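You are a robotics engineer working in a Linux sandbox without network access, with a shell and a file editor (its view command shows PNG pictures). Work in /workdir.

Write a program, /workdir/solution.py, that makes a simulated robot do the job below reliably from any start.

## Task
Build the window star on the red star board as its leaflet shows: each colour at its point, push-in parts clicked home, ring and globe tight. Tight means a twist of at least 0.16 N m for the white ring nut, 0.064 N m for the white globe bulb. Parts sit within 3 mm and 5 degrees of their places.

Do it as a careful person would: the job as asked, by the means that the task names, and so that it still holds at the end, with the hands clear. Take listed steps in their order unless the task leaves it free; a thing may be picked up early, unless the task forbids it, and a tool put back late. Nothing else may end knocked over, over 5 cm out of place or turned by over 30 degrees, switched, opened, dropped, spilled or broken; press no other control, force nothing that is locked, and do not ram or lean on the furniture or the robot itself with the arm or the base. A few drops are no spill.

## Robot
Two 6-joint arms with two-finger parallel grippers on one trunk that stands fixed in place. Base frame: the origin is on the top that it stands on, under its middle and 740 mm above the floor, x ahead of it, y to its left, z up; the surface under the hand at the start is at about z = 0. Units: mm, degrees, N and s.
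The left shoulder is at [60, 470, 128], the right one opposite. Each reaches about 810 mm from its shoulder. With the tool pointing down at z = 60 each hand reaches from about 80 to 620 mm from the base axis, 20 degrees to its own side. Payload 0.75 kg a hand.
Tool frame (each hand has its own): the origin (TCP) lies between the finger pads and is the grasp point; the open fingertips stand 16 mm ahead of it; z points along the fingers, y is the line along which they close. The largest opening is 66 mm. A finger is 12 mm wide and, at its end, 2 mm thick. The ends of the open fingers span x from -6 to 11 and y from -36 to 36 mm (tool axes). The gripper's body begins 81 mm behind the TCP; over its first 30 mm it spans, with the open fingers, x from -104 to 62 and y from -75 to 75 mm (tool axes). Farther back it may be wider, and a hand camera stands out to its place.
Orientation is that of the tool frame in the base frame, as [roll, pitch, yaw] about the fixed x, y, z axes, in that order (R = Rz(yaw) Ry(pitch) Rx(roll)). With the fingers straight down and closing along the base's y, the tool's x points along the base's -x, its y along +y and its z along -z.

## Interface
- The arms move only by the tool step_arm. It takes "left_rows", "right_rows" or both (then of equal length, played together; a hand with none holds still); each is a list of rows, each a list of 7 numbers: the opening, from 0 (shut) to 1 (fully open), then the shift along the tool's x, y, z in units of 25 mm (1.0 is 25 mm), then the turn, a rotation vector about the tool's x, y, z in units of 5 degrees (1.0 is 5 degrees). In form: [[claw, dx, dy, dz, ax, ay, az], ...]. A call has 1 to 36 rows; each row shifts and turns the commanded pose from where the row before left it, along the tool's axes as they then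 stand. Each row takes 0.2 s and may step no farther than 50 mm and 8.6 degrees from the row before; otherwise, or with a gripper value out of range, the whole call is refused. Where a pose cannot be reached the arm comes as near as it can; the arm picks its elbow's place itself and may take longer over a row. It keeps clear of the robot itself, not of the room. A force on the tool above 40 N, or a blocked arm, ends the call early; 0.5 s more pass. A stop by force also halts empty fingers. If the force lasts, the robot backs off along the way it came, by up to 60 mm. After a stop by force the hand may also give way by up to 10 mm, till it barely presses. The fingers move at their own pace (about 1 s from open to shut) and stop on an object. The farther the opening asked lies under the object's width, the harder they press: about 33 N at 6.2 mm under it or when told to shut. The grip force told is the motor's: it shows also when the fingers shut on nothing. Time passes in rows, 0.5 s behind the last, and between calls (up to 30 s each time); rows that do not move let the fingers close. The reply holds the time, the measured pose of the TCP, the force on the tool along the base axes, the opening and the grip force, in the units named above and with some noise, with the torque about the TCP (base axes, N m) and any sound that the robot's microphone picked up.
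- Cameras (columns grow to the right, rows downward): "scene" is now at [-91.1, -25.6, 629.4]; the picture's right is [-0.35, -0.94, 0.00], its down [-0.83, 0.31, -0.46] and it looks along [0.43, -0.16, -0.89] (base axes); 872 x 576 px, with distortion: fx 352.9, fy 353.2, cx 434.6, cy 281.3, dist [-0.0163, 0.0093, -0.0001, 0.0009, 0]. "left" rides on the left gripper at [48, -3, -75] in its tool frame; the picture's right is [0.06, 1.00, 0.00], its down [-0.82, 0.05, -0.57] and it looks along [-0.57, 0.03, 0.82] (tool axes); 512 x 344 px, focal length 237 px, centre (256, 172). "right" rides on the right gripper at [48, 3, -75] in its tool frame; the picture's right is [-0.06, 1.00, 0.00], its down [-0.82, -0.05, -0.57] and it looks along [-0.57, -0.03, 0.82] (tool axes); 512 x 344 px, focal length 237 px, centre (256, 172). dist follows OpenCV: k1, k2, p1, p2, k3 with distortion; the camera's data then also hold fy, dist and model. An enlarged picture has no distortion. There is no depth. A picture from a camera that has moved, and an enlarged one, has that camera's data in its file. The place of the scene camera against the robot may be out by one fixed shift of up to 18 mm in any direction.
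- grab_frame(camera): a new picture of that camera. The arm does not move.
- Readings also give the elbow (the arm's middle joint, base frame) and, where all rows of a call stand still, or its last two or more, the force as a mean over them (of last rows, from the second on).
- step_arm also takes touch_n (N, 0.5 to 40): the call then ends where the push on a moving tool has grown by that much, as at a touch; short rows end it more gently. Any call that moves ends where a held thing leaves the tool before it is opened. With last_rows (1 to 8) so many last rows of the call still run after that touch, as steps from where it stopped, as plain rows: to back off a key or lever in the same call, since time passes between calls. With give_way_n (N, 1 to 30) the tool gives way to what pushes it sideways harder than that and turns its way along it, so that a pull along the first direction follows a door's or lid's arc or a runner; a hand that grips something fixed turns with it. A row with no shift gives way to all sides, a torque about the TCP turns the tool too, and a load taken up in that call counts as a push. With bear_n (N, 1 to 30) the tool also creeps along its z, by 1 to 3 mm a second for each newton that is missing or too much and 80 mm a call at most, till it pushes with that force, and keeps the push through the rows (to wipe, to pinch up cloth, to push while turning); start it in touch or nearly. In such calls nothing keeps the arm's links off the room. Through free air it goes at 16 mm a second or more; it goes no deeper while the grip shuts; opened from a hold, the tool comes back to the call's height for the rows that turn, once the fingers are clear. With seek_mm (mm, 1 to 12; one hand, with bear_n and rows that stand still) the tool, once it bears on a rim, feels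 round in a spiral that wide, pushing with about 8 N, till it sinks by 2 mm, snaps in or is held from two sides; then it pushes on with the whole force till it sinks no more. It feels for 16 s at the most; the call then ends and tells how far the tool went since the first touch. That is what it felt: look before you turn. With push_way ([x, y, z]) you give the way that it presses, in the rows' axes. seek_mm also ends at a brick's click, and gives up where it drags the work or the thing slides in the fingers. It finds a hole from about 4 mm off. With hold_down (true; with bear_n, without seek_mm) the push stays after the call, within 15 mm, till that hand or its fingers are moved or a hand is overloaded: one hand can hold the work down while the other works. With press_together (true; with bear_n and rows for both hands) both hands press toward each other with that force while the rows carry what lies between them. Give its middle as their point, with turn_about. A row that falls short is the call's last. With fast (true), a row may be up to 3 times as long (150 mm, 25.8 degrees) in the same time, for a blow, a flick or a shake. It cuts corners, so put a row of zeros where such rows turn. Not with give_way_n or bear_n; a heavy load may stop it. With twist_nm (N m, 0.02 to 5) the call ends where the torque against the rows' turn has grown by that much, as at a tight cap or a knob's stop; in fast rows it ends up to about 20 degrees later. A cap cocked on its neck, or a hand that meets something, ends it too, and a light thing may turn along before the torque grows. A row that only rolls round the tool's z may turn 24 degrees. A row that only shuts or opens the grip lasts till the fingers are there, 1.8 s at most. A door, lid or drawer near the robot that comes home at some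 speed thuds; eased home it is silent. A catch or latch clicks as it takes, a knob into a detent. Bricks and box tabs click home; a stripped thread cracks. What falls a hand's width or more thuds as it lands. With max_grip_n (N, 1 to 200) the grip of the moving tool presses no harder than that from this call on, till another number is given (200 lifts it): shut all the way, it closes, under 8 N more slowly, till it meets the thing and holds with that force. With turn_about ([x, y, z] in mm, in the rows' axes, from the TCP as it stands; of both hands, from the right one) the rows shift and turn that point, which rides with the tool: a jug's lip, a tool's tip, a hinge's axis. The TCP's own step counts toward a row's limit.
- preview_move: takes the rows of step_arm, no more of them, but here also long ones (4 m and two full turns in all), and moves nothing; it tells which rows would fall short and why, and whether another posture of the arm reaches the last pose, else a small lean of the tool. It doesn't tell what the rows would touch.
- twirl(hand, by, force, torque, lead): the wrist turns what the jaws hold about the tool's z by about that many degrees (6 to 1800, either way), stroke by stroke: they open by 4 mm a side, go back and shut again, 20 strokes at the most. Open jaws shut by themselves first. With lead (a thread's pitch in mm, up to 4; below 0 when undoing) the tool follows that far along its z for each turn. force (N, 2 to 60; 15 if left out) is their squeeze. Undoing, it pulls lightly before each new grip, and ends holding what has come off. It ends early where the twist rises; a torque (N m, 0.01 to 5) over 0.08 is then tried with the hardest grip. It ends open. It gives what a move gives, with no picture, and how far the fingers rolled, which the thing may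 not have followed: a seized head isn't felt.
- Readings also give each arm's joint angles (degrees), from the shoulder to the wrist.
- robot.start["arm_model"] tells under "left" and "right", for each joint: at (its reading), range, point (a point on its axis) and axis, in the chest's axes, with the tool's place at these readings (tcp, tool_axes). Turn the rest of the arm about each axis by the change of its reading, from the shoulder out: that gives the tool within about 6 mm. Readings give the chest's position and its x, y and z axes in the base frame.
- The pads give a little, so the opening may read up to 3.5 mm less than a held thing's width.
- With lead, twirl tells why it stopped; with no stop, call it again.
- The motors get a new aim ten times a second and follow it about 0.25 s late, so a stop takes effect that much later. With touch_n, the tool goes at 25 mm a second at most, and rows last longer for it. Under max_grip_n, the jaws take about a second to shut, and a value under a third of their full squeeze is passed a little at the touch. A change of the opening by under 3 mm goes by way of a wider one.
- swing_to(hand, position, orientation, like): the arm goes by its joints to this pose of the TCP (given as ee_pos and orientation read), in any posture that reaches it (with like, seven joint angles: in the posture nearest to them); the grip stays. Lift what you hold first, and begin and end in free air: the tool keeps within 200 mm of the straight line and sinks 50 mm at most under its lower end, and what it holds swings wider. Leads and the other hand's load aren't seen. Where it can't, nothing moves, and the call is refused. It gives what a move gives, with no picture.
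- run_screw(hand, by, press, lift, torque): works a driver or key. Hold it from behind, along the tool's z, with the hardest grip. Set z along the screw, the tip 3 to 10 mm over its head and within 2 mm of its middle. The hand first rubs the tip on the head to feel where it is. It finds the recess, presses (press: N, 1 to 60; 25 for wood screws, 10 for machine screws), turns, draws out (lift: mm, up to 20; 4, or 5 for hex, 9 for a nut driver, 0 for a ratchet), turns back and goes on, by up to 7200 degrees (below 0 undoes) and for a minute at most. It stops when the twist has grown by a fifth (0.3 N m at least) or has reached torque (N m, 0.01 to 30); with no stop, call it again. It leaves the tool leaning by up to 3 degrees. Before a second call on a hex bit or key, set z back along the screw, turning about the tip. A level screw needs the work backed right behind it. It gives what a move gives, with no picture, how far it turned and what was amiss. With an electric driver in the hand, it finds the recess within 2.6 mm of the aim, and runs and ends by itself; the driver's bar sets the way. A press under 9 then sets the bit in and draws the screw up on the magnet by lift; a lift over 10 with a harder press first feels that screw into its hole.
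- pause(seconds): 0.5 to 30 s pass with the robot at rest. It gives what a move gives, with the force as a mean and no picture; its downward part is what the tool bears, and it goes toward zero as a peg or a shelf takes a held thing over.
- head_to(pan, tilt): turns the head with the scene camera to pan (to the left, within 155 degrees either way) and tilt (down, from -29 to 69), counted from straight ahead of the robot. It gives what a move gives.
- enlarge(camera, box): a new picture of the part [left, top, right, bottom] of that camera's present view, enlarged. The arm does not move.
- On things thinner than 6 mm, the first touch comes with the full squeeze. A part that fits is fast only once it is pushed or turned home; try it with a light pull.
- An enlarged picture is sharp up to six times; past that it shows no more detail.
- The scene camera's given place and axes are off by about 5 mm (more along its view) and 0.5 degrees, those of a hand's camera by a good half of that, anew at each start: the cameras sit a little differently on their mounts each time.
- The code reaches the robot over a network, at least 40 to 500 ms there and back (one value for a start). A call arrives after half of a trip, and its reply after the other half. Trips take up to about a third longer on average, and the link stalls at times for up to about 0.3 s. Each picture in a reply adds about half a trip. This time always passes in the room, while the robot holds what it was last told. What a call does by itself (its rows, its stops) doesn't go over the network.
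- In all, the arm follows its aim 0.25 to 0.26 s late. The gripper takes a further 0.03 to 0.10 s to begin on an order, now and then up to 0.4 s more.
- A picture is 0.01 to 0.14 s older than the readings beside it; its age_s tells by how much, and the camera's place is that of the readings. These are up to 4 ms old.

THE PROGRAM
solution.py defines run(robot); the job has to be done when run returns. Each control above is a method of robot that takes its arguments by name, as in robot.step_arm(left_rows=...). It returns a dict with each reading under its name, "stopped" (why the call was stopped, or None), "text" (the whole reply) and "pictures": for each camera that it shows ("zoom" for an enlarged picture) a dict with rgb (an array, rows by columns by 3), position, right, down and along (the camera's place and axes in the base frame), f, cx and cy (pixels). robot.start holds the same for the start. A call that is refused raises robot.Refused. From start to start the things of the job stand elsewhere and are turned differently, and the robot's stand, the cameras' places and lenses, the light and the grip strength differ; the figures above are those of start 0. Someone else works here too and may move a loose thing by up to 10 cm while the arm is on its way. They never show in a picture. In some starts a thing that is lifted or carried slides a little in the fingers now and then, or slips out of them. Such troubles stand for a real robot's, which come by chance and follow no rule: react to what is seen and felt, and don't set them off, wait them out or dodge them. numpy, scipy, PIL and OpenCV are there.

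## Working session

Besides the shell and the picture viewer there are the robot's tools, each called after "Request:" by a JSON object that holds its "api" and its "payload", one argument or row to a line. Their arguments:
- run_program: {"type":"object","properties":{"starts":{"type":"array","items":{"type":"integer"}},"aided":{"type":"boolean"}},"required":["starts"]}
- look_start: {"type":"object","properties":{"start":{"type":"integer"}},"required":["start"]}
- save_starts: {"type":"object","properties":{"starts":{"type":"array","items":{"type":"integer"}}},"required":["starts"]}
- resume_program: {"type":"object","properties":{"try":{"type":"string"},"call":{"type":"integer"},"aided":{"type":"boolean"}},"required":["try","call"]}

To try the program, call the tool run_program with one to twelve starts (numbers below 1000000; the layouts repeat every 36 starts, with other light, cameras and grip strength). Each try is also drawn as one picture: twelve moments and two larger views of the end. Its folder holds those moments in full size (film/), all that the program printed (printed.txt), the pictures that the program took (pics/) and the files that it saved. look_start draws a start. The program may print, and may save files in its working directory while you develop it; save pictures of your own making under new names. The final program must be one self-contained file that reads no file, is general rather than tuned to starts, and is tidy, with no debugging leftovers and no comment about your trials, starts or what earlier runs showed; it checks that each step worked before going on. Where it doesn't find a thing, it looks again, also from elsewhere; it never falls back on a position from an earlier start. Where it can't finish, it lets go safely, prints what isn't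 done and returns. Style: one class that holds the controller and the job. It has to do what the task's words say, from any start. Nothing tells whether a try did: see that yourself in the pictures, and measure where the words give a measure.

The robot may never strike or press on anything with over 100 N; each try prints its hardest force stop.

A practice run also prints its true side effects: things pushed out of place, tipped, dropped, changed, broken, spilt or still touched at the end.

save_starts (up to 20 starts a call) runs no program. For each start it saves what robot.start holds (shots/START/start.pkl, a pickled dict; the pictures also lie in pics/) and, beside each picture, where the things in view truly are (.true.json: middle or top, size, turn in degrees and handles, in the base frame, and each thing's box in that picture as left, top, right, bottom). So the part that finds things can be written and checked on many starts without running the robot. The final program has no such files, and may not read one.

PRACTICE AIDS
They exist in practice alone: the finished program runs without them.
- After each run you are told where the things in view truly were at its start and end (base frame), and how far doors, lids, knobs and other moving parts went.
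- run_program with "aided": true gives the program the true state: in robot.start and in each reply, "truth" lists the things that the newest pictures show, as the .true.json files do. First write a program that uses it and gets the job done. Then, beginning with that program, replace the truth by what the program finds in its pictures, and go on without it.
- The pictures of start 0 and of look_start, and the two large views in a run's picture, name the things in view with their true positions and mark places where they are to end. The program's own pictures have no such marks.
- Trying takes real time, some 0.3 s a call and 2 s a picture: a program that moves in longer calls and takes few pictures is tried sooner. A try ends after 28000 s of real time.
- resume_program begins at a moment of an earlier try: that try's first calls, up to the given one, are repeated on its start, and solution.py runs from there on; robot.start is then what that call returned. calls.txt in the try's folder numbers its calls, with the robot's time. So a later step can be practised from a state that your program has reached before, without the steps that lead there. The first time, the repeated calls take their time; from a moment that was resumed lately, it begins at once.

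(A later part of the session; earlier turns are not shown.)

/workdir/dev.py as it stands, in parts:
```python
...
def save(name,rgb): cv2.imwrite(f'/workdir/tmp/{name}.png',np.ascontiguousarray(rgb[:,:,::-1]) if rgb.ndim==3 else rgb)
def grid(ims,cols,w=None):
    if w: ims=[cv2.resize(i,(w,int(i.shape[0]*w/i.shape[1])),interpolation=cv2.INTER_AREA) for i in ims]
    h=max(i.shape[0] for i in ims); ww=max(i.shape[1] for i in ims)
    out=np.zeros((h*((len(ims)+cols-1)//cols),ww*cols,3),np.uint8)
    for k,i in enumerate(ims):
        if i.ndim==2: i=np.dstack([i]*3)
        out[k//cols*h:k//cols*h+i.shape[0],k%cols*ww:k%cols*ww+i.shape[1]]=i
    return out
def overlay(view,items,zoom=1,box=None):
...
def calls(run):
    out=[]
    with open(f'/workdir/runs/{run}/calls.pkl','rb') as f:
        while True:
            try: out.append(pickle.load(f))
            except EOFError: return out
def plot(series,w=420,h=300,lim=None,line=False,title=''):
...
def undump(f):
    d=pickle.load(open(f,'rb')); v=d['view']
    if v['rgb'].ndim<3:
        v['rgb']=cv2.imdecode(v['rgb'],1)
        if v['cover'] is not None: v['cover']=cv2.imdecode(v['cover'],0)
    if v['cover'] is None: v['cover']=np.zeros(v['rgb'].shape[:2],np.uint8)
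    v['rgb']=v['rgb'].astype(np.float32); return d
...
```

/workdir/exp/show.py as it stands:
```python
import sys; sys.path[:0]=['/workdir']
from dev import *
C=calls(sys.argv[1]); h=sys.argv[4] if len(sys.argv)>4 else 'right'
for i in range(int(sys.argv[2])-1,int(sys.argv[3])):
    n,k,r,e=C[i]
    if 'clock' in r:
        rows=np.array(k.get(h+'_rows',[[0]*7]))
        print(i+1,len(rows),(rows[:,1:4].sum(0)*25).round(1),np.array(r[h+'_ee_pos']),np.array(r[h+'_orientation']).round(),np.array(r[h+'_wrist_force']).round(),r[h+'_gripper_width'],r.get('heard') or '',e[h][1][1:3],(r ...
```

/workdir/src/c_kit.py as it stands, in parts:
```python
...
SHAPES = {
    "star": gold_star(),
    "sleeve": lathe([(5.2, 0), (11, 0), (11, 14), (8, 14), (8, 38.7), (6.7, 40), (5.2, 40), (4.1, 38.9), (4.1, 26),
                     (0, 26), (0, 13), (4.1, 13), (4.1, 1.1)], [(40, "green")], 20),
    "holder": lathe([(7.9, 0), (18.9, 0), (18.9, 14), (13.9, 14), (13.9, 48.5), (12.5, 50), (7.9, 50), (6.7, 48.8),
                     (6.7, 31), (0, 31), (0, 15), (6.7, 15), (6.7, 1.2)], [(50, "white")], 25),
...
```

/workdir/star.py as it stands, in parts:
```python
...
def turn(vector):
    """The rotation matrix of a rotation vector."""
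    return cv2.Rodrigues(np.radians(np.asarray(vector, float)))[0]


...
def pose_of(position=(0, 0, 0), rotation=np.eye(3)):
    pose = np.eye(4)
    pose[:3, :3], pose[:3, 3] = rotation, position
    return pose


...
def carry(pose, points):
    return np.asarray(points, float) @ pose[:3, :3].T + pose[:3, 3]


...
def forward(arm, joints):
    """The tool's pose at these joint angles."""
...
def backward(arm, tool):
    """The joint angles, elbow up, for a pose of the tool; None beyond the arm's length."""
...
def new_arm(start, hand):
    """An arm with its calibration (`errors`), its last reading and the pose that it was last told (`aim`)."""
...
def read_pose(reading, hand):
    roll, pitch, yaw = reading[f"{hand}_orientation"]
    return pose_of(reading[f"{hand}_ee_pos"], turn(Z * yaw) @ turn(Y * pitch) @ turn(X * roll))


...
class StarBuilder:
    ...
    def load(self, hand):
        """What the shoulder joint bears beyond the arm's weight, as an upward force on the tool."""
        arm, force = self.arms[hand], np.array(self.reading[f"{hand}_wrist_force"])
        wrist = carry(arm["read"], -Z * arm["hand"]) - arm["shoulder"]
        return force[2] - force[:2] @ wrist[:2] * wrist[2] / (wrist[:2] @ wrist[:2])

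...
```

```bash
cd /workdir && sed -i "s/e\[h\]\[1\]\[1:3\],/e[h][1][1:3],e[h][2][:3].round(1),/" exp/show.py && python exp/show.py 022_start3 576 589; grep -E "^\[5(7[5-9]|8[0-9]) " runs/022_start3/log.txt | cut -c1-100
```

```text
576 2 [-0.6  1.3 -2.5] [445.2 -84.2  92.7] [-176.   12. -119.] [ 1. -0.  0.] 14.5  [-0.84  0.08] [1.  0.4 1. ] 
577 2 [ 1.7 -1.   6.3] [445.3 -84.4  89.1] [-176.   12. -119.] [1. 1. 1.] 14.5  [-0.95  0.58] [0.4 1.  1. ] 
578 1 [-4.1 -1.4 -1.1] [445.7 -83.6  86.9] [-177.   12. -119.] [-5. -6. -1.] 14.5  [-0.7  -0.15] [ 0.3  1.  -1. ] 
579 1 [ 1.2 -0.3 -7. ] [445.9 -83.3  86.9] [-176.   12. -118.] [6. 6. 3.] 14.5  [-0.7  -0.15] [-0.1 -1.   1. ] 
580 1 [ 1.  -0.8  2.3] [445.9 -83.8  86.3] [-176.   12. -118.] [ 5.  6. -0.] 14.5  [-0.45 -0.15] [-0.8 -1.   1. ] 
581 1 [0.9 0.8 3.7] [445.9 -83.8  86.3] [-176.   12. -119.] [2. 2. 2.] 14.5  [-0.2  -0.15] [-0.5 -0.9  1. ] 
582 1 [1.  0.2 3.3] [445.9 -83.8  86.2] [-176.   12. -119.] [-2. -4.  2.] 14.5  [ 0.05 -0.15] [-0.5 -0.7  1. ] 
583 1 [1.  0.2 3.3] [445.7 -84.2  83.6] [-176.   12. -118.] [-2. -2.  1.] 14.5  [ 0.3  -0.15] [-0.6 -0.6  1. ] 
584 1 [0.1 0.2 1.3] [445.7 -83.8  82.9] [-176.   12. -118.] [1. 2. 2.] 14.5  [ 0.3  -0.15] [-0.5 -0.8  1. ] 
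585 1 [ 0.6 -0.   2.1] [445.8 -84.   81.9] [-176.   12. -118.] [1. 1. 2.] 14.5  [ 0.55 -0.15] [-0.6 -0.9  1. ] 
586 1 [1.4 0.8 5.2] [445.5 -84.3  77.9] [-177.   12. -118.] [-2. -1.  5.] 14.5  [ 0.55 -0.15] [-0.4 -0.2  1. ] 
587 1 [-0.3  0.5  0.8] [445.4 -84.3  77.1] [-177.   12. -119.] [ 2.  1. 10.] 14.5 snap [ 0.55 -0.15] [-0.2 -0.7  1. ] 
588 1 [ 6.2  2.1 13.4] [445.5 -84.3  77.2] [-177.   12. -119.] [-5. -5. 14.] 14.5  [ 0.55 -0.15] [0. 1. 1.] 
589 1 [0. 0. 0.] [444.3 -85.3  65.8] [-177.   10. -119.] [-2. -1.  6.] 23.1  [ 0.55 -0.15] [0. 1. 1.] 
[575 747s]   lower [-1.13  0.22 -2.44]
[576 748s]   lower [ 0.66 -0.11 -2.11]
[577 749s]   lower [0.34 0.1  1.48]
[578 750s]   push 0.0 [-0.31  0.51 10.29] -1.23 T [445, -85, 88] 0 -94
[579 751s]   push 0.0 [ 0.06  0.82 10.28] -2.28 T [446, -85, 88] 0 -94
[580 752s]   push 0.0 [0.1  0.37 9.73] -4.91 T [445, -85, 87] 0 -94
[581 753s]   push 0.0 [0.07 0.36 9.7 ] -1.4 T [445, -85, 87] 0 -94
[582 754s]   push 0.0 [0.07 0.36 9.6 ] 0.96 T [445, -85, 87] 0 -94
[583 754s]   push 0.0 [-0.16 -0.13  6.99] -0.54 T [445, -86, 85] 0 -94
[584 755s]   push 0.0 [-0.11  0.28  6.3 ] -1.07 T [445, -85, 84] 0 -94
[585 756s]   push 0.0 [0.05 0.1  5.32] -1.35 T [445, -86, 83] 0 -94
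[586 757s]   push 0.0 [-0.35 -0.32  1.3 ] 2.77 T [445, -86, 79] 0 -94
[587 758s]   > step_arm {'heard': 'snap'} 
[587 758s]   push 0.0 [-0.47 -0.3   0.52] 6.97 T [445, -86, 78] 0 -94
[587 758s] PRESSED yellow 0 0.52 1
```

```bash
cd /workdir && cat > exp/band.py <<'E'
import sys,re; sys.path[:0]=['/workdir']
from dev import *
import star as S
ims=[]
for s in (3,7,10,13):
    run=f'022_start{s}'; C=calls(run); st=pickle.load(open(f'shots/{s}/start.pkl','rb')); arm=S.new_arm(st,'right')
    low={int(m.group(1)) for m in re.finditer(r'\[(\d+) \d+s\] +lower',open(f'runs/{run}/log.txt').read())}
    R=[]; last=None
    for i,(n,k,r,e) in enumerate(C):
        if 'clock' not in r: continue
        q=S.backward(arm,S.read_pose(r,'right'))
        if last is not None and 'right_rows' in k and (i+1 in low or i+2 in low or i+3 in low):
            w=lambda q:S.carry(S.forward(arm,q),-S.Z*arm['hand']); J=np.array([(w(q+d)-w(q))*10 for d in .1*np.eye(6)[:3]])
            tau=J@r['right_wrist_force']; R.append([*(q-last)[:3],tau[0]/np.linalg.norm(J[0]),tau[1]/J[1,2],tau[2]/J[2,2]])
        last=q
    R=np.array(R)
    for j in (1,2):
        ims.append(plot([np.c_[np.clip(R[:,j],-1.9,1.9),R[:,3+j]]],lim=([-2,-10],[2,10]),title=f's{s} j{j}',w=400,h=260))
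        print(s,j,[f'{R[m,3+j].mean():.1f}+-{R[m,3+j].std():.1f}' for m in (R[:,j]<-.1,abs(R[:,j])<.03,R[:,j]>.1)])
save('a',grid(ims,4))
E
python exp/band.py
```

```text
3 1 ['3.7+-11.3', '0.5+-1.6', '2.2+-0.9']
3 2 ['-2.9+-1.6', '0.5+-2.7', '4.0+-4.7']
7 1 ['-3.7+-1.3', '1.0+-1.4', '2.2+-0.7']
7 2 ['-3.4+-1.5', '0.9+-2.1', '3.0+-1.2']
10 1 ['-3.5+-1.3', '0.3+-1.9', '2.1+-0.6']
10 2 ['-3.1+-2.1', '-0.1+-2.3', '3.0+-1.1']
13 1 ['-3.4+-1.4', '0.7+-1.7', '2.1+-0.7']
13 2 ['-2.8+-1.7', '1.3+-1.7', '2.6+-0.9']
```

View /workdir/tmp/a.png

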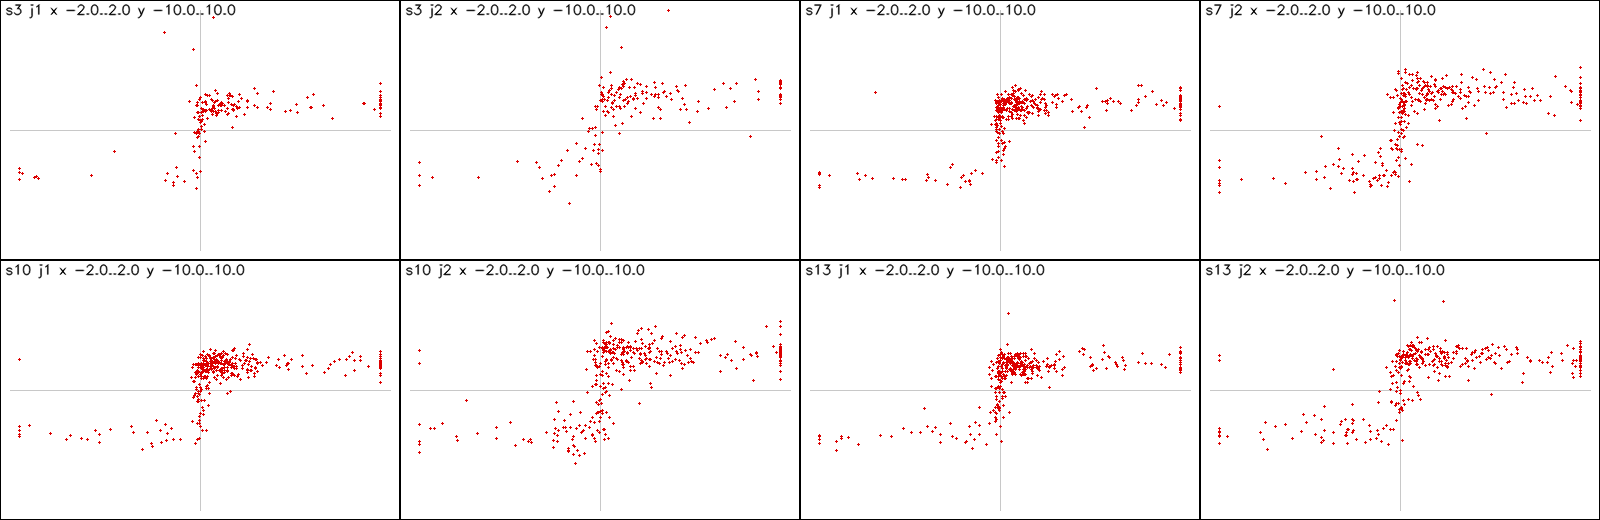

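```bash
cd /workdir && cat > exp/band2.py <<'E'
import sys,re; sys.path[:0]=['/workdir']
from dev import *
import star as S
A=[]
for s in (0,4,5,7,9,10,11,12,13,14):
  for hand in ('right','left'):
    run=f'022_start{s}'; C=calls(run); st=pickle.load(open(f'shots/{s}/start.pkl','rb')); arm=S.new_arm(st,hand)
    low={int(m.group(1)) for m in re.finditer(r'\[(\d+) \d+s\] +lower',open(f'runs/{run}/log.txt').read())}
    R=[]; last=None
    for i,(n,k,r,e) in enumerate(C):
        if 'clock' not in r: continue
        P=S.read_pose(r,hand); q=S.backward(arm,P)
        w=lambda q:S.carry(S.forward(arm,q),-S.Z*arm['hand']); J=np.array([(w(q+d)-w(q))*10 for d in .1*np.eye(6)[:3]])
        tau=-np.degrees(J@r[hand+'_wrist_force'])/1000
        if last is not None and hand+'_rows' in k and not r['stopped']:
            if (i+1 in low or i+2 in low or i+3 in low): R.append([*(q-last[0])[:3],*tau])
            rows=np.array(k[hand+'_rows'])
            if len(rows)==1:
                dq=S.backward(arm,last[2]@S.pose_of(rows[0,1:4]*25,S.turn(rows[0,4:]*5)))-q
                A.append([*dq[:3],*(tau-last[1])])
        last=q,tau,P
    R=np.array(R)
    if hand=='right' or s<5: print(s,hand,[(round(np.median(R[R[:,j]<-.15,3+j]),2),round(np.median(R[R[:,j]>.15,3+j]),2)) for j in range(3)].__repr__().replace('np.float64',''))
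A=np.array(A); ims=[]
for j in range(3):
    m=abs(A[:,j])>.6; print(j,np.median(A[m,3+j]/A[m,j]),m.sum()); ims.append(plot([A[:,[j,3+j]]],lim=([-6,-15],[3,6])))
save('a',grid(ims,3))
E
python exp/band2.py 2>&1 | grep -v -i warn
```

```text
0 right [((-0.23), (0.21)), ((-1.62), (0.82)), ((-1.06), (0.86))]
0 left [((-1.02), (0.35)), ((-2.51), (0.83)), ((-0.89), (0.4))]
4 right [((-0.26), (0.16)), ((-1.91), (0.87)), ((-1.03), (0.75))]
4 left [((-0.37), (0.32)), ((-2.9), (0.92)), ((-1.12), (-0.02))]
5 right [((-0.23), (0.18)), ((-1.65), (0.84)), ((-0.88), (0.72))]
7 right [((-0.31), (0.29)), ((-1.82), (0.78)), ((-1.02), (0.83))]
9 right [((-0.2), (0.26)), ((-1.67), (0.84)), ((-0.96), (0.82))]
10 right [((-0.17), (0.19)), ((-1.76), (0.79)), ((-1.0), (0.82))]
11 right [((-0.19), (0.21)), ((-1.79), (0.89)), ((-0.84), (0.73))]
12 right [((-0.22), (0.25)), ((-1.72), (0.88)), ((-0.92), (0.75))]
13 right [((-0.22), (0.26)), ((-1.81), (0.83)), ((-1.0), (0.73))]
14 right [((-0.12), (0.23)), ((-1.77), (0.83)), ((-0.85), (0.68))]
0 1.0801894601781425 13
1 2.1571009358668363 476
2 1.8406972706134483 267
```

View /workdir/tmp/a.png

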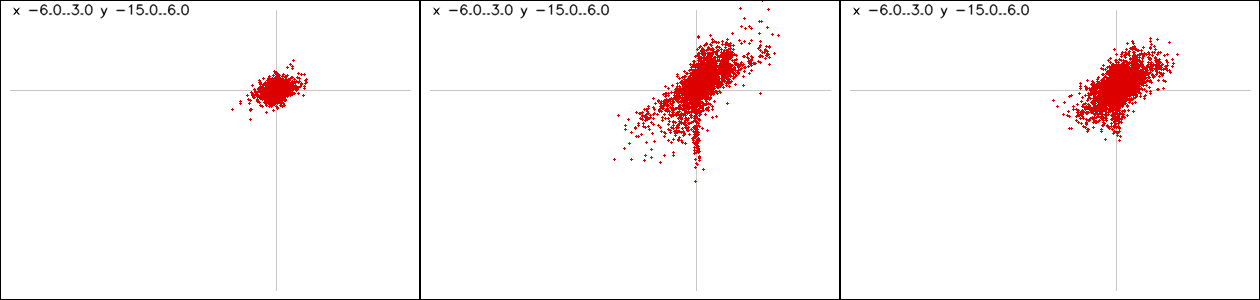

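```bash
cd /workdir && python - <<'E'
from dev import *
import star as S
for s in (4,5,7):
    C=calls(f'022_start{s}'); k0=0; b=pickle.load(open(sorted(glob.glob(f'runs/022_start{s}/state*.pkl'))[0],'rb'))
    print(s,'board',b['board'][:3,3],b['arms']['right']['errors'][9:12])
    for i,(n,k,r,e) in enumerate(C):
        if r.get('stopped') and 'blocked' in r['stopped'] and k0<2:
            k0+=1; print('  ',i+1,np.array(r['right_joint angles']).round(),r['right_elbow'],r['right_ee_pos'],r['right_wrist_force'])
for s in (0,3,9,10,11,12,13,14):
    C=[c[2] for c in calls(f'022_start{s}') if 'clock' in c[2]]; r=min(C,key=lambda r:r['right_elbow'][1]); r2=min(C,key=lambda r:r['right_joint angles'][1])
    print(s,r['right_elbow'],np.array(r['right_joint angles'][:4]).round(),r2['right_elbow'],np.array(r2['right_joint angles'][:4]).round())
print(b['arms']['right']['range'].T)
ims=[cv2.imread(sorted(glob.glob(f'runs/022_start{s}/film/*'))[-1])[:,:,::-1] for s in (4,5)]
print(sorted(glob.glob(f'runs/022_start7/film/*')))
im=cv2.imread('runs/022_start4/film.png')[:,:,::-1]; print(im.shape); save('a',im[int(im.shape[0]*.58):])
E
```

```text
4 board [376.65 -76.18   0.  ] [0.93 6.06 1.55]
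   1085 [ 55. -33.   0. 124.  -4. 102.   2.] [-4.2, -560.7, 412.9] [153.2, -362.7, 209.5] [-2.3, -1.6, -2.7]
   1089 [ 52. -33.   0. 124.  -3. 102.  -0.] [-9.8, -561.8, 411.1] [153.7, -364.1, 212.3] [0.9, -2.3, -2.6]
5 board [382.03 -80.97   0.  ] [5.49 1.82 0.04]
   1107 [ 37. -41.   0. 134.   7. 100.  34.] [-61.9, -560.9, 394.1] [128.0, -391.0, 185.0] [-1.6, -1.5, -2.5]
7 board [355.06 -91.24   0.  ] [-15.88  -2.41  -0.03]
   672 [ 52. -35.   0. 151.   0.  48.   4.] [-16.0, -567.0, 407.8] [184.2, -311.3, 83.9] [0.9, -0.8, -3.9]
   674 [ 52. -35.   0. 147.  -0.  54.   5.] [-16.0, -567.0, 407.8] [185.9, -311.2, 101.1] [2.3, 4.2, -1.0]
0 [-20.0, -534.1, 415.9] [ 39. -31.   0. 148.] [-58.1, -473.1, 409.9] [  2. -34.   0. 145.]
3 [-11.2, -539.0, 417.0] [ 44. -30.   0. 152.] [-55.9, -433.0, 409.1] [-18. -35.   0. 152.]
9 [-105.0, -563.2, 367.9] [ 30. -50.   0. 136.] [-105.0, -563.2, 367.9] [ 30. -50.   0. 136.]
10 [-12.0, -532.0, 419.1] [ 40. -29.   0. 147.] [-63.0, -496.9, 407.1] [ 12. -36.   0. 151.]
11 [-14.8, -512.9, 421.1] [ 30. -28.   0. 145.] [-93.0, -497.8, 391.0] [ 10. -42.   0. 147.]
12 [-3.9, -528.0, 422.1] [ 42. -28.   0. 150.] [-96.0, -510.9, 388.1] [ 15. -43.   0. 139.]
13 [134.2, -488.1, 423.9] [-13.   3.   0. 129.] [-70.0, -483.0, 405.1] [  6. -36.   0. 150.]
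14 [25.9, -512.1, 429.1] [ 51. -21.   0. 144.] [-73.9, -502.0, 401.2] [ 14. -38.   0. 152.]
[[-175. -104.    2. -175. -105. -175.]
 [ 175.   70.  178.  175.  126.  175.]]
['runs/022_start7/film/00_0s.png', 'runs/022_start7/film/01_49s.png', 'runs/022_start7/film/02_94s.png', 'runs/022_start7/film/03_146s.png', 'runs/022_start7/film/04_232s.png', 'runs/022_start7/film/05_366s.png', 'runs/022_start7/film/06_505s.png', 'runs/022_start7/film/07_656s.png', 'runs/022_start7/film/08_812s.png', 'runs/022_start7/film/09_1003s.png', 'runs/022_start7/film/10_1234s.png', 'runs/022_start7/film/11_1488s.png']
(1000, 1280, 3)
```

View /workdir/tmp/a.png

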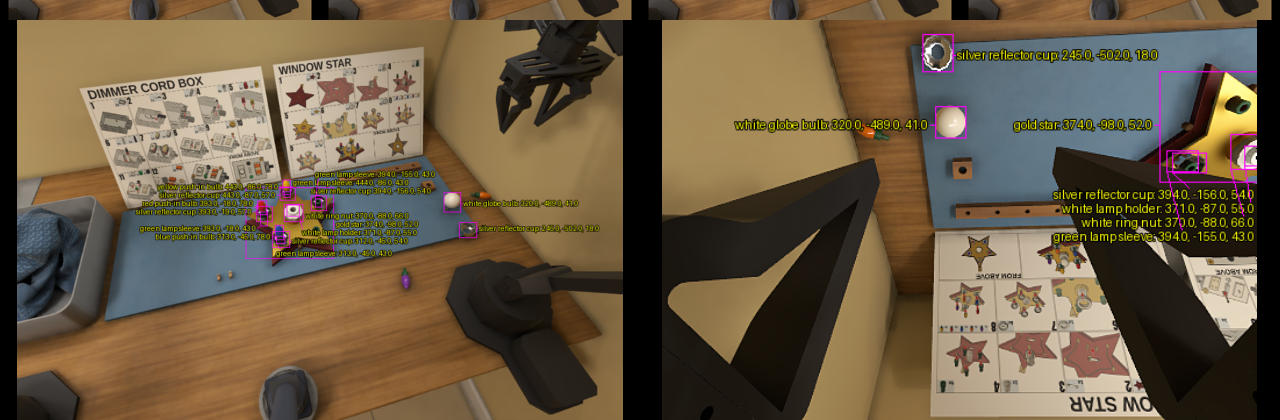

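```bash
cd /workdir && cat > exp/lg.sh <<'E'
#!/bin/bash
# lg.sh RUN from to [pattern-to-drop]
awk -v a=$2 -v b=$3 '{n=substr($1,2)+0; if(n>=a&&n<=b)print}' /workdir/runs/$1/log.txt | grep -vE "${4:-lower|STATE|SURVEY|fingers \[|sight}" | sed -E 's/ +/ /g' | cut -c1-${5:-150}
E
chmod +x exp/lg.sh; exp/lg.sh 022_start0 12 30 "STATE|SURVEY|fingers \[|sight"; python exp/show.py 022_start0 22 28; echo; exp/lg.sh 022_start6 51 90; echo; exp/lg.sh 022_start11 820 882; echo; exp/lg.sh 022_start12 14 45;  exp/lg.sh 022_start12 509 540; exp/lg.sh 022_start12 603 632 | grep -v push
```

```text
[12 5s] PLAN fuse right 23.46 [ 236.82 -130.9 3.22] tilts 90 24 0 open 39 rest [185.26 -87.92 3.2 ] merit 1.0 0
[22 43s] look fuse [-0.22 -0.1 -0.63 -0.77 -0.12 -3.51] 0.75 err [ 0.2 -0.3 -0.4] tilt 91/0
[25 47s] lower [ -0.49 -2.13 -10.14]
[26 48s] lower [ -0.46 -2.33 -10.2 ]
[27 50s] > step_arm {'stopped': 'stopped in row 2 (right hand): the force on the tool passed its limit at 49 N (the readings are from after the stop);
[27 50s] TROUBLE fuse stopped in row 2 (right hand): the force on the tool passed its limit at 49 N (the readings are from after the stop); the comman
[28 51s] > step_arm {'stops so far': '1, the hardest at 49 N'} 
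[29 52s] > step_arm {'stops so far': '1, the hardest at 49 N'} 
[30 59s] > step_arm {'stops so far': '1, the hardest at 49 N'} 
23 2 [ 2.9 -4.3 24.5] [ 219.8 -124.9   27. ] [178. -25.   9.] [-2. -6.  1.] 39.0  [-0.9  -0.49] [-1.  1. -1.] 
24 3 [-5.   3.9  9.8] [ 221.8 -122.    22.6] [179. -26.   8.] [-4. -1. 12.] 39.3  [-0.75 -0.56] [-1.  1.  1.] 
25 2 [-3.4  1.7  4.2] [ 221.5 -121.9   22.5] [179. -26.   8.] [-4. -1. 19.] 39.5  [-0.48 -0.2 ] [-0.8  1.   1. ] 
26 2 [-3.8  2.   5.7] [ 221.3 -121.7   22.5] [179. -27.   8.] [-8. -3. 29.] 40.1  [0.01 0.12] [-0.7  1.   1. ] 
27 2 [-4.5  2.4  6.9] [ 220.3 -121.5   22.9] [180. -27.   8.] [-0. -2. -1.] 43.5  [0.72 0.51] [-0.8  1.   1. ] stopped in row 2 (ri
28 1 [0. 0. 0.] [ 219.7 -120.7   22.9] [180. -27.   8.] [-1. -0.  0.] 55.3  [0.72 0.51] [-0.8  1.   1. ] 

[51 63s] PLAN holder right 26.05 [ 370.52 -598.33 17.27] tilts 98 12 12 open 44 rest [184.37 -20.66 17.19] merit 1.28 0
[53 77s] look holder [-0.86 -0.97 0.73 -0.31 0.05 -0.65] 0.96 err [-0.1 -0.9 1. ] tilt 97/97
[64 88s] grip 36.6 [-0.73 -0.99 0.68 0.34 0.06 0.1 ] err [ 0.9 -0.9 1. ] tilt 97/97
[64 88s] TROUBLE holder the fingers did not close on the part
[72 96s] PLAN holder right 26.57 [ 369.73 -598.31 17.26] tilts 98 27 27 open 44 rest [184.37 -20.66 17.19] merit 1.29 0
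[74 114s] look holder [-0.64 0.76 0.5 -5.36 -0.58 -0.48] 0.71 err [0.4 0.8 0.8] tilt 92/97
[84 124s] grip 36.9 [ 1.02 1.65 -0.13 -0.01 -0.14 0.12] err [-0.6 0.8 0.8] tilt 92/97
[84 124s] TROUBLE holder the fingers did not close on the part

[820 1273s] PLAN orange right 4.33 [ 494.26 -472.46 38. ] tilts 0 15 15 open 34 rest None merit 1.11 0
[822 1279s] look orange [-2.68 2.67 1. -0.17 -0.06 0. ] 0.97 
[831 1292s] grip 24.8 [ 0.73 0.54 -2.46 -0.2 0.12 0.52] 
[831 1292s] TROUBLE orange the fingers did not close on the part
[837 1300s] PLAN orange right 4.33 [ 494.37 -472.35 38. ] tilts 0 15 15 open 34 rest None merit 1.1 0
[839 1306s] look orange [-2.89 3.03 -0.28 -0.05 0.1 0. ] 0.7 
[847 1318s] grip 25.0 [ 0.09 -0.54 -1.79 0.18 -0.03 -0.11] 
[847 1318s] TROUBLE orange the fingers did not close on the part
[851 1324s] PLAN orange right 7.26 [ 494.34 -472.33 38. ] tilts 0 15 15 open 34 rest None merit 1.0 0
[853 1330s] look orange [-2.72 2.59 1.05 -0.05 0.04 0. ] 0.97 
[863 1344s] grip 24.8 [ 0.59 0.38 -2.69 -0.16 0.34 0.58] 
[863 1344s] TROUBLE orange the fingers did not close on the part
[871 1356s] round orange [ 494.34 -472.33 25. ] [(np.float64(1.19), array([ 492.94, -469.94, 38. ]), '')]
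[871 1356s] PLAN orange right 8.65 [ 492.94 -469.94 38. ] tilts 0 15 15 open 34 rest None merit 1.19 0
[873 1362s] look orange [-1.47 -0.24 0.11 -0.02 0.1 0. ] 0.94 
[881 1375s] grip 14.5 [ 0.02 1.52 1.76 -0. 0.04 -0.05] 

[14 5s] PLAN fuse left 9.43 [245.52 149.5 14.2 ] tilts 90 23 20 open 22 rest None merit 1.04 0
[24 36s] look fuse [-1.4 0.77 0.29 0.86 0.83 0.44] 0.99 err [-0.7 1.3 0.5] tilt 89/0
[33 49s] grip 5.0 [ 0.61 4.92 1.38 -0.13 -0.03 -0.02] err [3.3 4.2 0.5] tilt 89/44
[37 54s] held [-1.27 0.56 -1.94 -2.27 36.18 -2.65] 0.32 err [ 5.1 -2.3 2.7] tilt 53/31
[37 54s] TROUBLE fuse the part does not go home
[45 67s] push 0.0 [ 0.05 -0.19 3.03] -4.7 T [173, -26, 17] 36 1
[509 686s] look cup [ 0.26 -0.39 1.28 0.16 -0.02 -0. ] 1.0 err [ 0.2 -0.2 1.2] tilt 0/0
[509 686s] PLAN cup right 1.47 [ 203.65 -445.37 7. ] tilts 0 0 0 open 52 rest None merit 1.15 0
[511 690s] look cup [-0.19 -0.44 0.4 -0.26 -0.09 0. ] 1.1 err [ 0.8 -1.2 0.4] tilt 0/0
[521 702s] grip 0.0 [-2.98 0.03 23.97 0.19 -1.01 -0.15] err [ 0.8 -1.2 0.4] tilt 0/0
[521 702s] TROUBLE cup the fingers did not close on the part
[528 708s] PLAN cup right 1.01 [ 317.32 -509.9 18. ] tilts 0 0 0 open 52 rest None merit 1.08 0
[530 714s] look cup [-0.21 -0.18 0.27 -0.02 -0.16 0. ] 1.05 err [ 1.2 -1.3 0.3] tilt 0/0
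[538 724s] grip 37.0 [-0. -0.92 -0.29 0.14 -0.12 -0.58] err [ 1.2 -2.3 0.3] tilt 0/1
[603 804s] look cup [ 0.48 0.2 1.04 -0.04 -0. 0. ] 0.86 err [ 0.4 -0.5 1. ] tilt 0/0
[603 804s] PLAN cup right 1.49 [ 203.66 -445.4 7. ] tilts 0 0 0 open 52 rest None merit 1.11 0
[605 808s] look cup [-0.12 0.28 -0.09 -0. -0.13 0. ] 1.09 err [ 0.9 -0.5 -0.1] tilt 0/0
[615 820s] grip 0.0 [-0.47 -3.47 46.3 -0.51 0.71 -0.35] err [ 0.9 -0.5 -0.1] tilt 0/0
[615 820s] TROUBLE cup the fingers did not close on the part
[622 825s] PLAN cup right 1.81 [ 203.63 -445.33 7. ] tilts 0 15 15 open 52 rest None merit 1.04 0
[624 833s] look cup [-0.58 0.18 0.22 -0.04 -0.11 0. ] 1.07 err [ 0.4 -0.6 0.2] tilt 0/0
[632 844s] grip 36.8 [ 0.4 0.46 -2.21 -0.02 -0.21 0.03] err [ 0.4 -0.6 0.2] tilt 0/0
```

```bash
cd /workdir && cat >> dev.py <<'E'
def multi(specs,half=40,px=300,cols=5,name='a',prior=False):
    import star as S
    ims=[]
    for spec in specs.split():
        run,pat=spec.split(':'); run=run.replace('.','_start')
        for f in sorted(glob.glob(f'/workdir/runs/{run}/v{pat}*.pkl')):
            d=undump(f); k=f[:-4].split('_')[-1]; d['view']['rgb']=255*(d['view']['rgb']/230)**.7
            if k=='tile': continue
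            sh=d.get('shape') or S.SHAPES[k]
            im=overlay(d['view'],[(sh,d['pose'])]+([(sh,d['prior'],(0,255,0))] if prior and 'prior' in d else []),box=(d['pose'][:3,3],half if k!='star' else 130,px)); im=cv2.resize(im,(px,px))
            cv2.putText(im,f.split('start')[-1][:-4],(3,14),0,.5,(255,255,0),1,cv2.LINE_AA); ims.append(im)
    save(name,grid(ims,cols))
E
ls runs/022_start10/v09*look_blue* runs/022_start9/v0[678]*look_blue* runs/022_start6/v00[5-9]*look* runs/022_start11/v08*look_or* runs/022_start12/v00[23]*fuse* runs/022_start11/v09*look_gl* runs/022_start0/v00*look* | sed 's/runs.022_start//' | tr '\n' ' '; python -c "
from dev import *
multi('022.10:09[13]?_look_blue 022.9:06[89]?_look_blue 022.9:071?_look_blue 022.6:00[57]?_look 022.11:08[23]?_look_or 022.12:00[23]?_*fuse 022.11:098?_look_gl 022.0:002?_look 022.0:007?_look 022.0:012?_look',prior=False)"
```

```text
0/v0022_look_fuse.pkl 0/v0037_look_fuse.pkl 0/v0051_look_fuse.pkl 0/v0077_look_fuse.pkl 0/v0096_look_fuse.pkl 0/v0098_look_fuse.pkl 10/v0916_look_blue.pkl 10/v0932_look_blue.pkl 10/v0948_look_blue.pkl 10/v0966_look_blue.pkl 10/v0984_look_blue.pkl 11/v0822_look_orange.pkl 11/v0839_look_orange.pkl 11/v0853_look_orange.pkl 11/v0873_look_orange.pkl 11/v0965_look_globe.pkl 11/v0988_look_globe.pkl 11/v0997_look_globe.pkl 12/v0024_look_fuse.pkl 12/v0037_held_fuse.pkl 6/v0053_look_holder.pkl 6/v0074_look_holder.pkl 6/v0094_look_holder.pkl 9/v0690_look_blue.pkl 9/v0698_look_blue.pkl 9/v0718_look_blue.pkl 9/v0774_look_blue.pkl 9/v0830_look_blue.pkl 9/v0848_look_blue.pkl 9/v0872_look_blue.pkl 
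```

View /workdir/tmp/a.png

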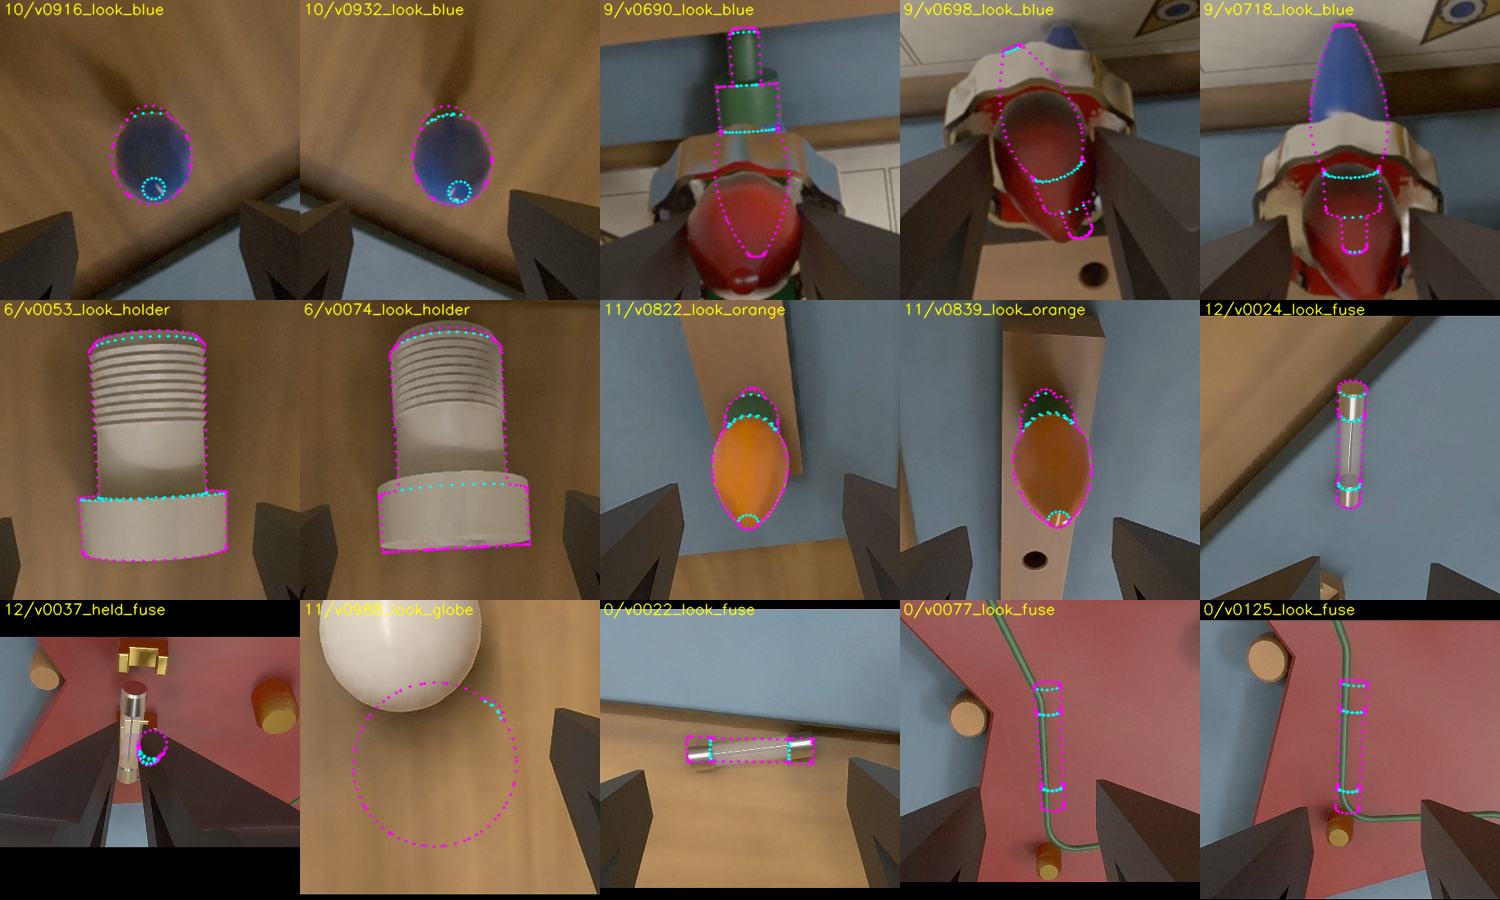

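```bash
cd /workdir && python exp/show.py 022_start12 512 519; cat > exp/band3.py <<'E'
import sys,re; sys.path[:0]=['/workdir']
from dev import *
import star as S
A=[]
for s in sys.argv[2:]:
  for hand in ('right','left'):
    run=f'{sys.argv[1]}_start{s}'; C=calls(run); st=pickle.load(open(f'shots/{int(s)%18}/start.pkl','rb')); arm=S.new_arm(st,hand)
    low={int(m.group(1)) for m in re.finditer(r'\[(\d+) \d+s\] +lower',open(f'runs/{run}/log.txt').read())}
    last=None
    for i,(n,k,r,e) in enumerate(C):
        if 'clock' not in r: continue
        P=S.read_pose(r,hand); q=S.backward(arm,P)
        w=lambda q:S.carry(S.forward(arm,q),-S.Z*arm['hand']); J=np.array([(w(q+d)-w(q))*10 for d in .1*np.eye(6)[:3]])
        tau=-np.degrees(J@r[hand+'_wrist_force'])/1000; lead=e[hand][2]
        if last is not None and hand+'_rows' in k and not r['stopped'] and i+1 in low and abs(tau).max()<3.5:
            a0=last[0]+e[hand][1]+last[2]*S.FRICTION; T=S.forward(arm,a0)
            for row in np.array(k[hand+'_rows']): T=T@S.pose_of(row[1:4]*25,S.turn(row[4:]*5))
            da=S.backward(arm,T)-a0
            A.append(np.array([da[:3],(q-last[0])[:3],last[1],tau,last[2][:3],lead[:3],[np.linalg.norm(J[0])*57.3,-J[2,2]*57.3,hand=='left'],(da-(lead-last[2])*S.FRICTION)[:3]]))
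        last=q,tau,lead
A=np.array(A); np.save('tmp/A.npy',A); ims=[]; print(len(A))
for j in range(3):
    da,dq,t0,t1,l0,l1,_,want=A[:,:,j].T; r=A[:,6,0]
    for name,m in (('on+',(l0==1)&(l1==1)&(want>.1)),('on-',(l0==-1)&(l1==-1)&(want<-.1)),('rev+',(l0==-1)&(l1==1)),('rev-',(l0==1)&(l1==-1)),('mid>+',(abs(l0)<1)&(l1==1)),('mid>-',(abs(l0)<1)&(l1==-1)),('>mid',abs(l1)<1)):
        print(j,name,m.sum(),*[f'{(dq-want)[m&mm].mean():.2f}+-{(dq-want)[m&mm].std():.2f}' if (m&mm).sum()>3 else '-' for mm in (r<300,(r>300)&(r<450),r>450)],end=' | ')
    print()
    K=(.9,2.3,2)[j]; ims.append(plot([np.c_[want,dq]],lim=([-1,-1],[1,1]),title='want')); ims.append(plot([np.c_[da+t0/K,dq]],lim=([-1.6,-1],[1.6,1]),title='torque'))
save('a',grid(ims[::2]+ims[1::2],3))
E
python exp/band3.py 022 0 3 4 5 7 9 10 11 12 13 14
```

```text
512 2 [ 5.7 -2.3 34.4] [ 212.3 -448.    45.9] [-180.    3.  158.] [ 0. -1.  3.] 52.5  [ 0.22 -0.53] [1. 1. 1.] 
513 4 [ 1.4  0.7 17.5] [ 212.1 -448.    45.8] [-180.    3.  158.] [0. 0. 2.] 52.5  [1.3  1.01] [1. 1. 1.] 
514 3 [ 1.  -0.4 19.3] [ 212.  -448.    45.7] [-180.    3.  158.] [-0.  0.  2.] 52.5  [1.3 2.2] [-1.  1.  1.] 
515 3 [ 1.5  0.5 20.7] [ 211.9 -448.    45.6] [-180.    3.  158.] [-0.  0.  2.] 52.5  [1.3 2.2] [-1.  1.  1.] 
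516 3 [ 1.5  0.6 21.9] [ 211.8 -448.    45.5] [-180.    3.  158.] [0. 0. 2.] 52.5  [1.3 2.2] [-1.  1.  1.] 
517 3 [ 1.6  0.7 23. ] [ 211.7 -448.    45.6] [-180.    3.  158.] [0. 0. 1.] 52.5  [1.3 2.2] [-1.  1.  1.] 
518 3 [ 1.6  0.7 24. ] [ 211.6 -448.1   45.5] [-180.    3.  158.] [-1.  0.  3.] 52.5  [1.3 2.2] [-1.  1.  1.] 
519 2 [ 1.5  0.8 23.7] [ 211.5 -448.1   45.5] [-180.    3.  158.] [-1. -0.  2.] 52.5  [1.3 2.2] [-1.  1.  1.] 
2680
0 on+ 140 0.00+-0.10 -0.01+-0.10 -0.00+-0.08 | 0 on- 148 0.38+-0.60 0.04+-0.08 0.02+-0.10 | 0 rev+ 25 0.06+-0.30 -0.25+-0.13 -0.18+-0.08 | 0 rev- 21 0.14+-0.20 0.16+-0.14 - | 0 mid>+ 243 -0.03+-0.12 -0.04+-0.11 -0.03+-0.08 | 0 mid>- 208 0.00+-0.14 0.05+-0.08 0.03+-0.08 | 0 >mid 1342 0.01+-0.11 0.00+-0.08 -0.01+-0.07 | 
1 on+ 1255 -0.47+-1.67 0.02+-0.11 0.03+-0.13 | 1 on- 18 - - -0.06+-0.18 | 1 rev+ 38 - 0.04+-0.14 -0.17+-0.13 | 1 rev- 62 - -0.07+-0.16 0.08+-0.18 | 1 mid>+ 248 -0.03+-0.15 0.00+-0.14 -0.04+-0.13 | 1 mid>- 25 - - 0.09+-0.18 | 1 >mid 572 -0.01+-0.16 0.02+-0.09 0.02+-0.11 | 
2 on+ 1056 -0.45+-1.26 0.01+-0.15 0.04+-0.25 | 2 on- 31 - -0.06+-0.12 -0.03+-0.16 | 2 rev+ 243 -0.00+-0.22 0.03+-0.22 -0.02+-0.32 | 2 rev- 238 -0.01+-0.17 -0.06+-0.25 -0.12+-0.32 | 2 mid>+ 128 -0.03+-0.08 0.07+-0.17 -0.03+-0.24 | 2 mid>- 150 -0.18+-0.18 -0.18+-0.17 -0.21+-0.23 | 2 >mid 493 0.04+-0.09 0.04+-0.10 0.02+-0.18 | 
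```

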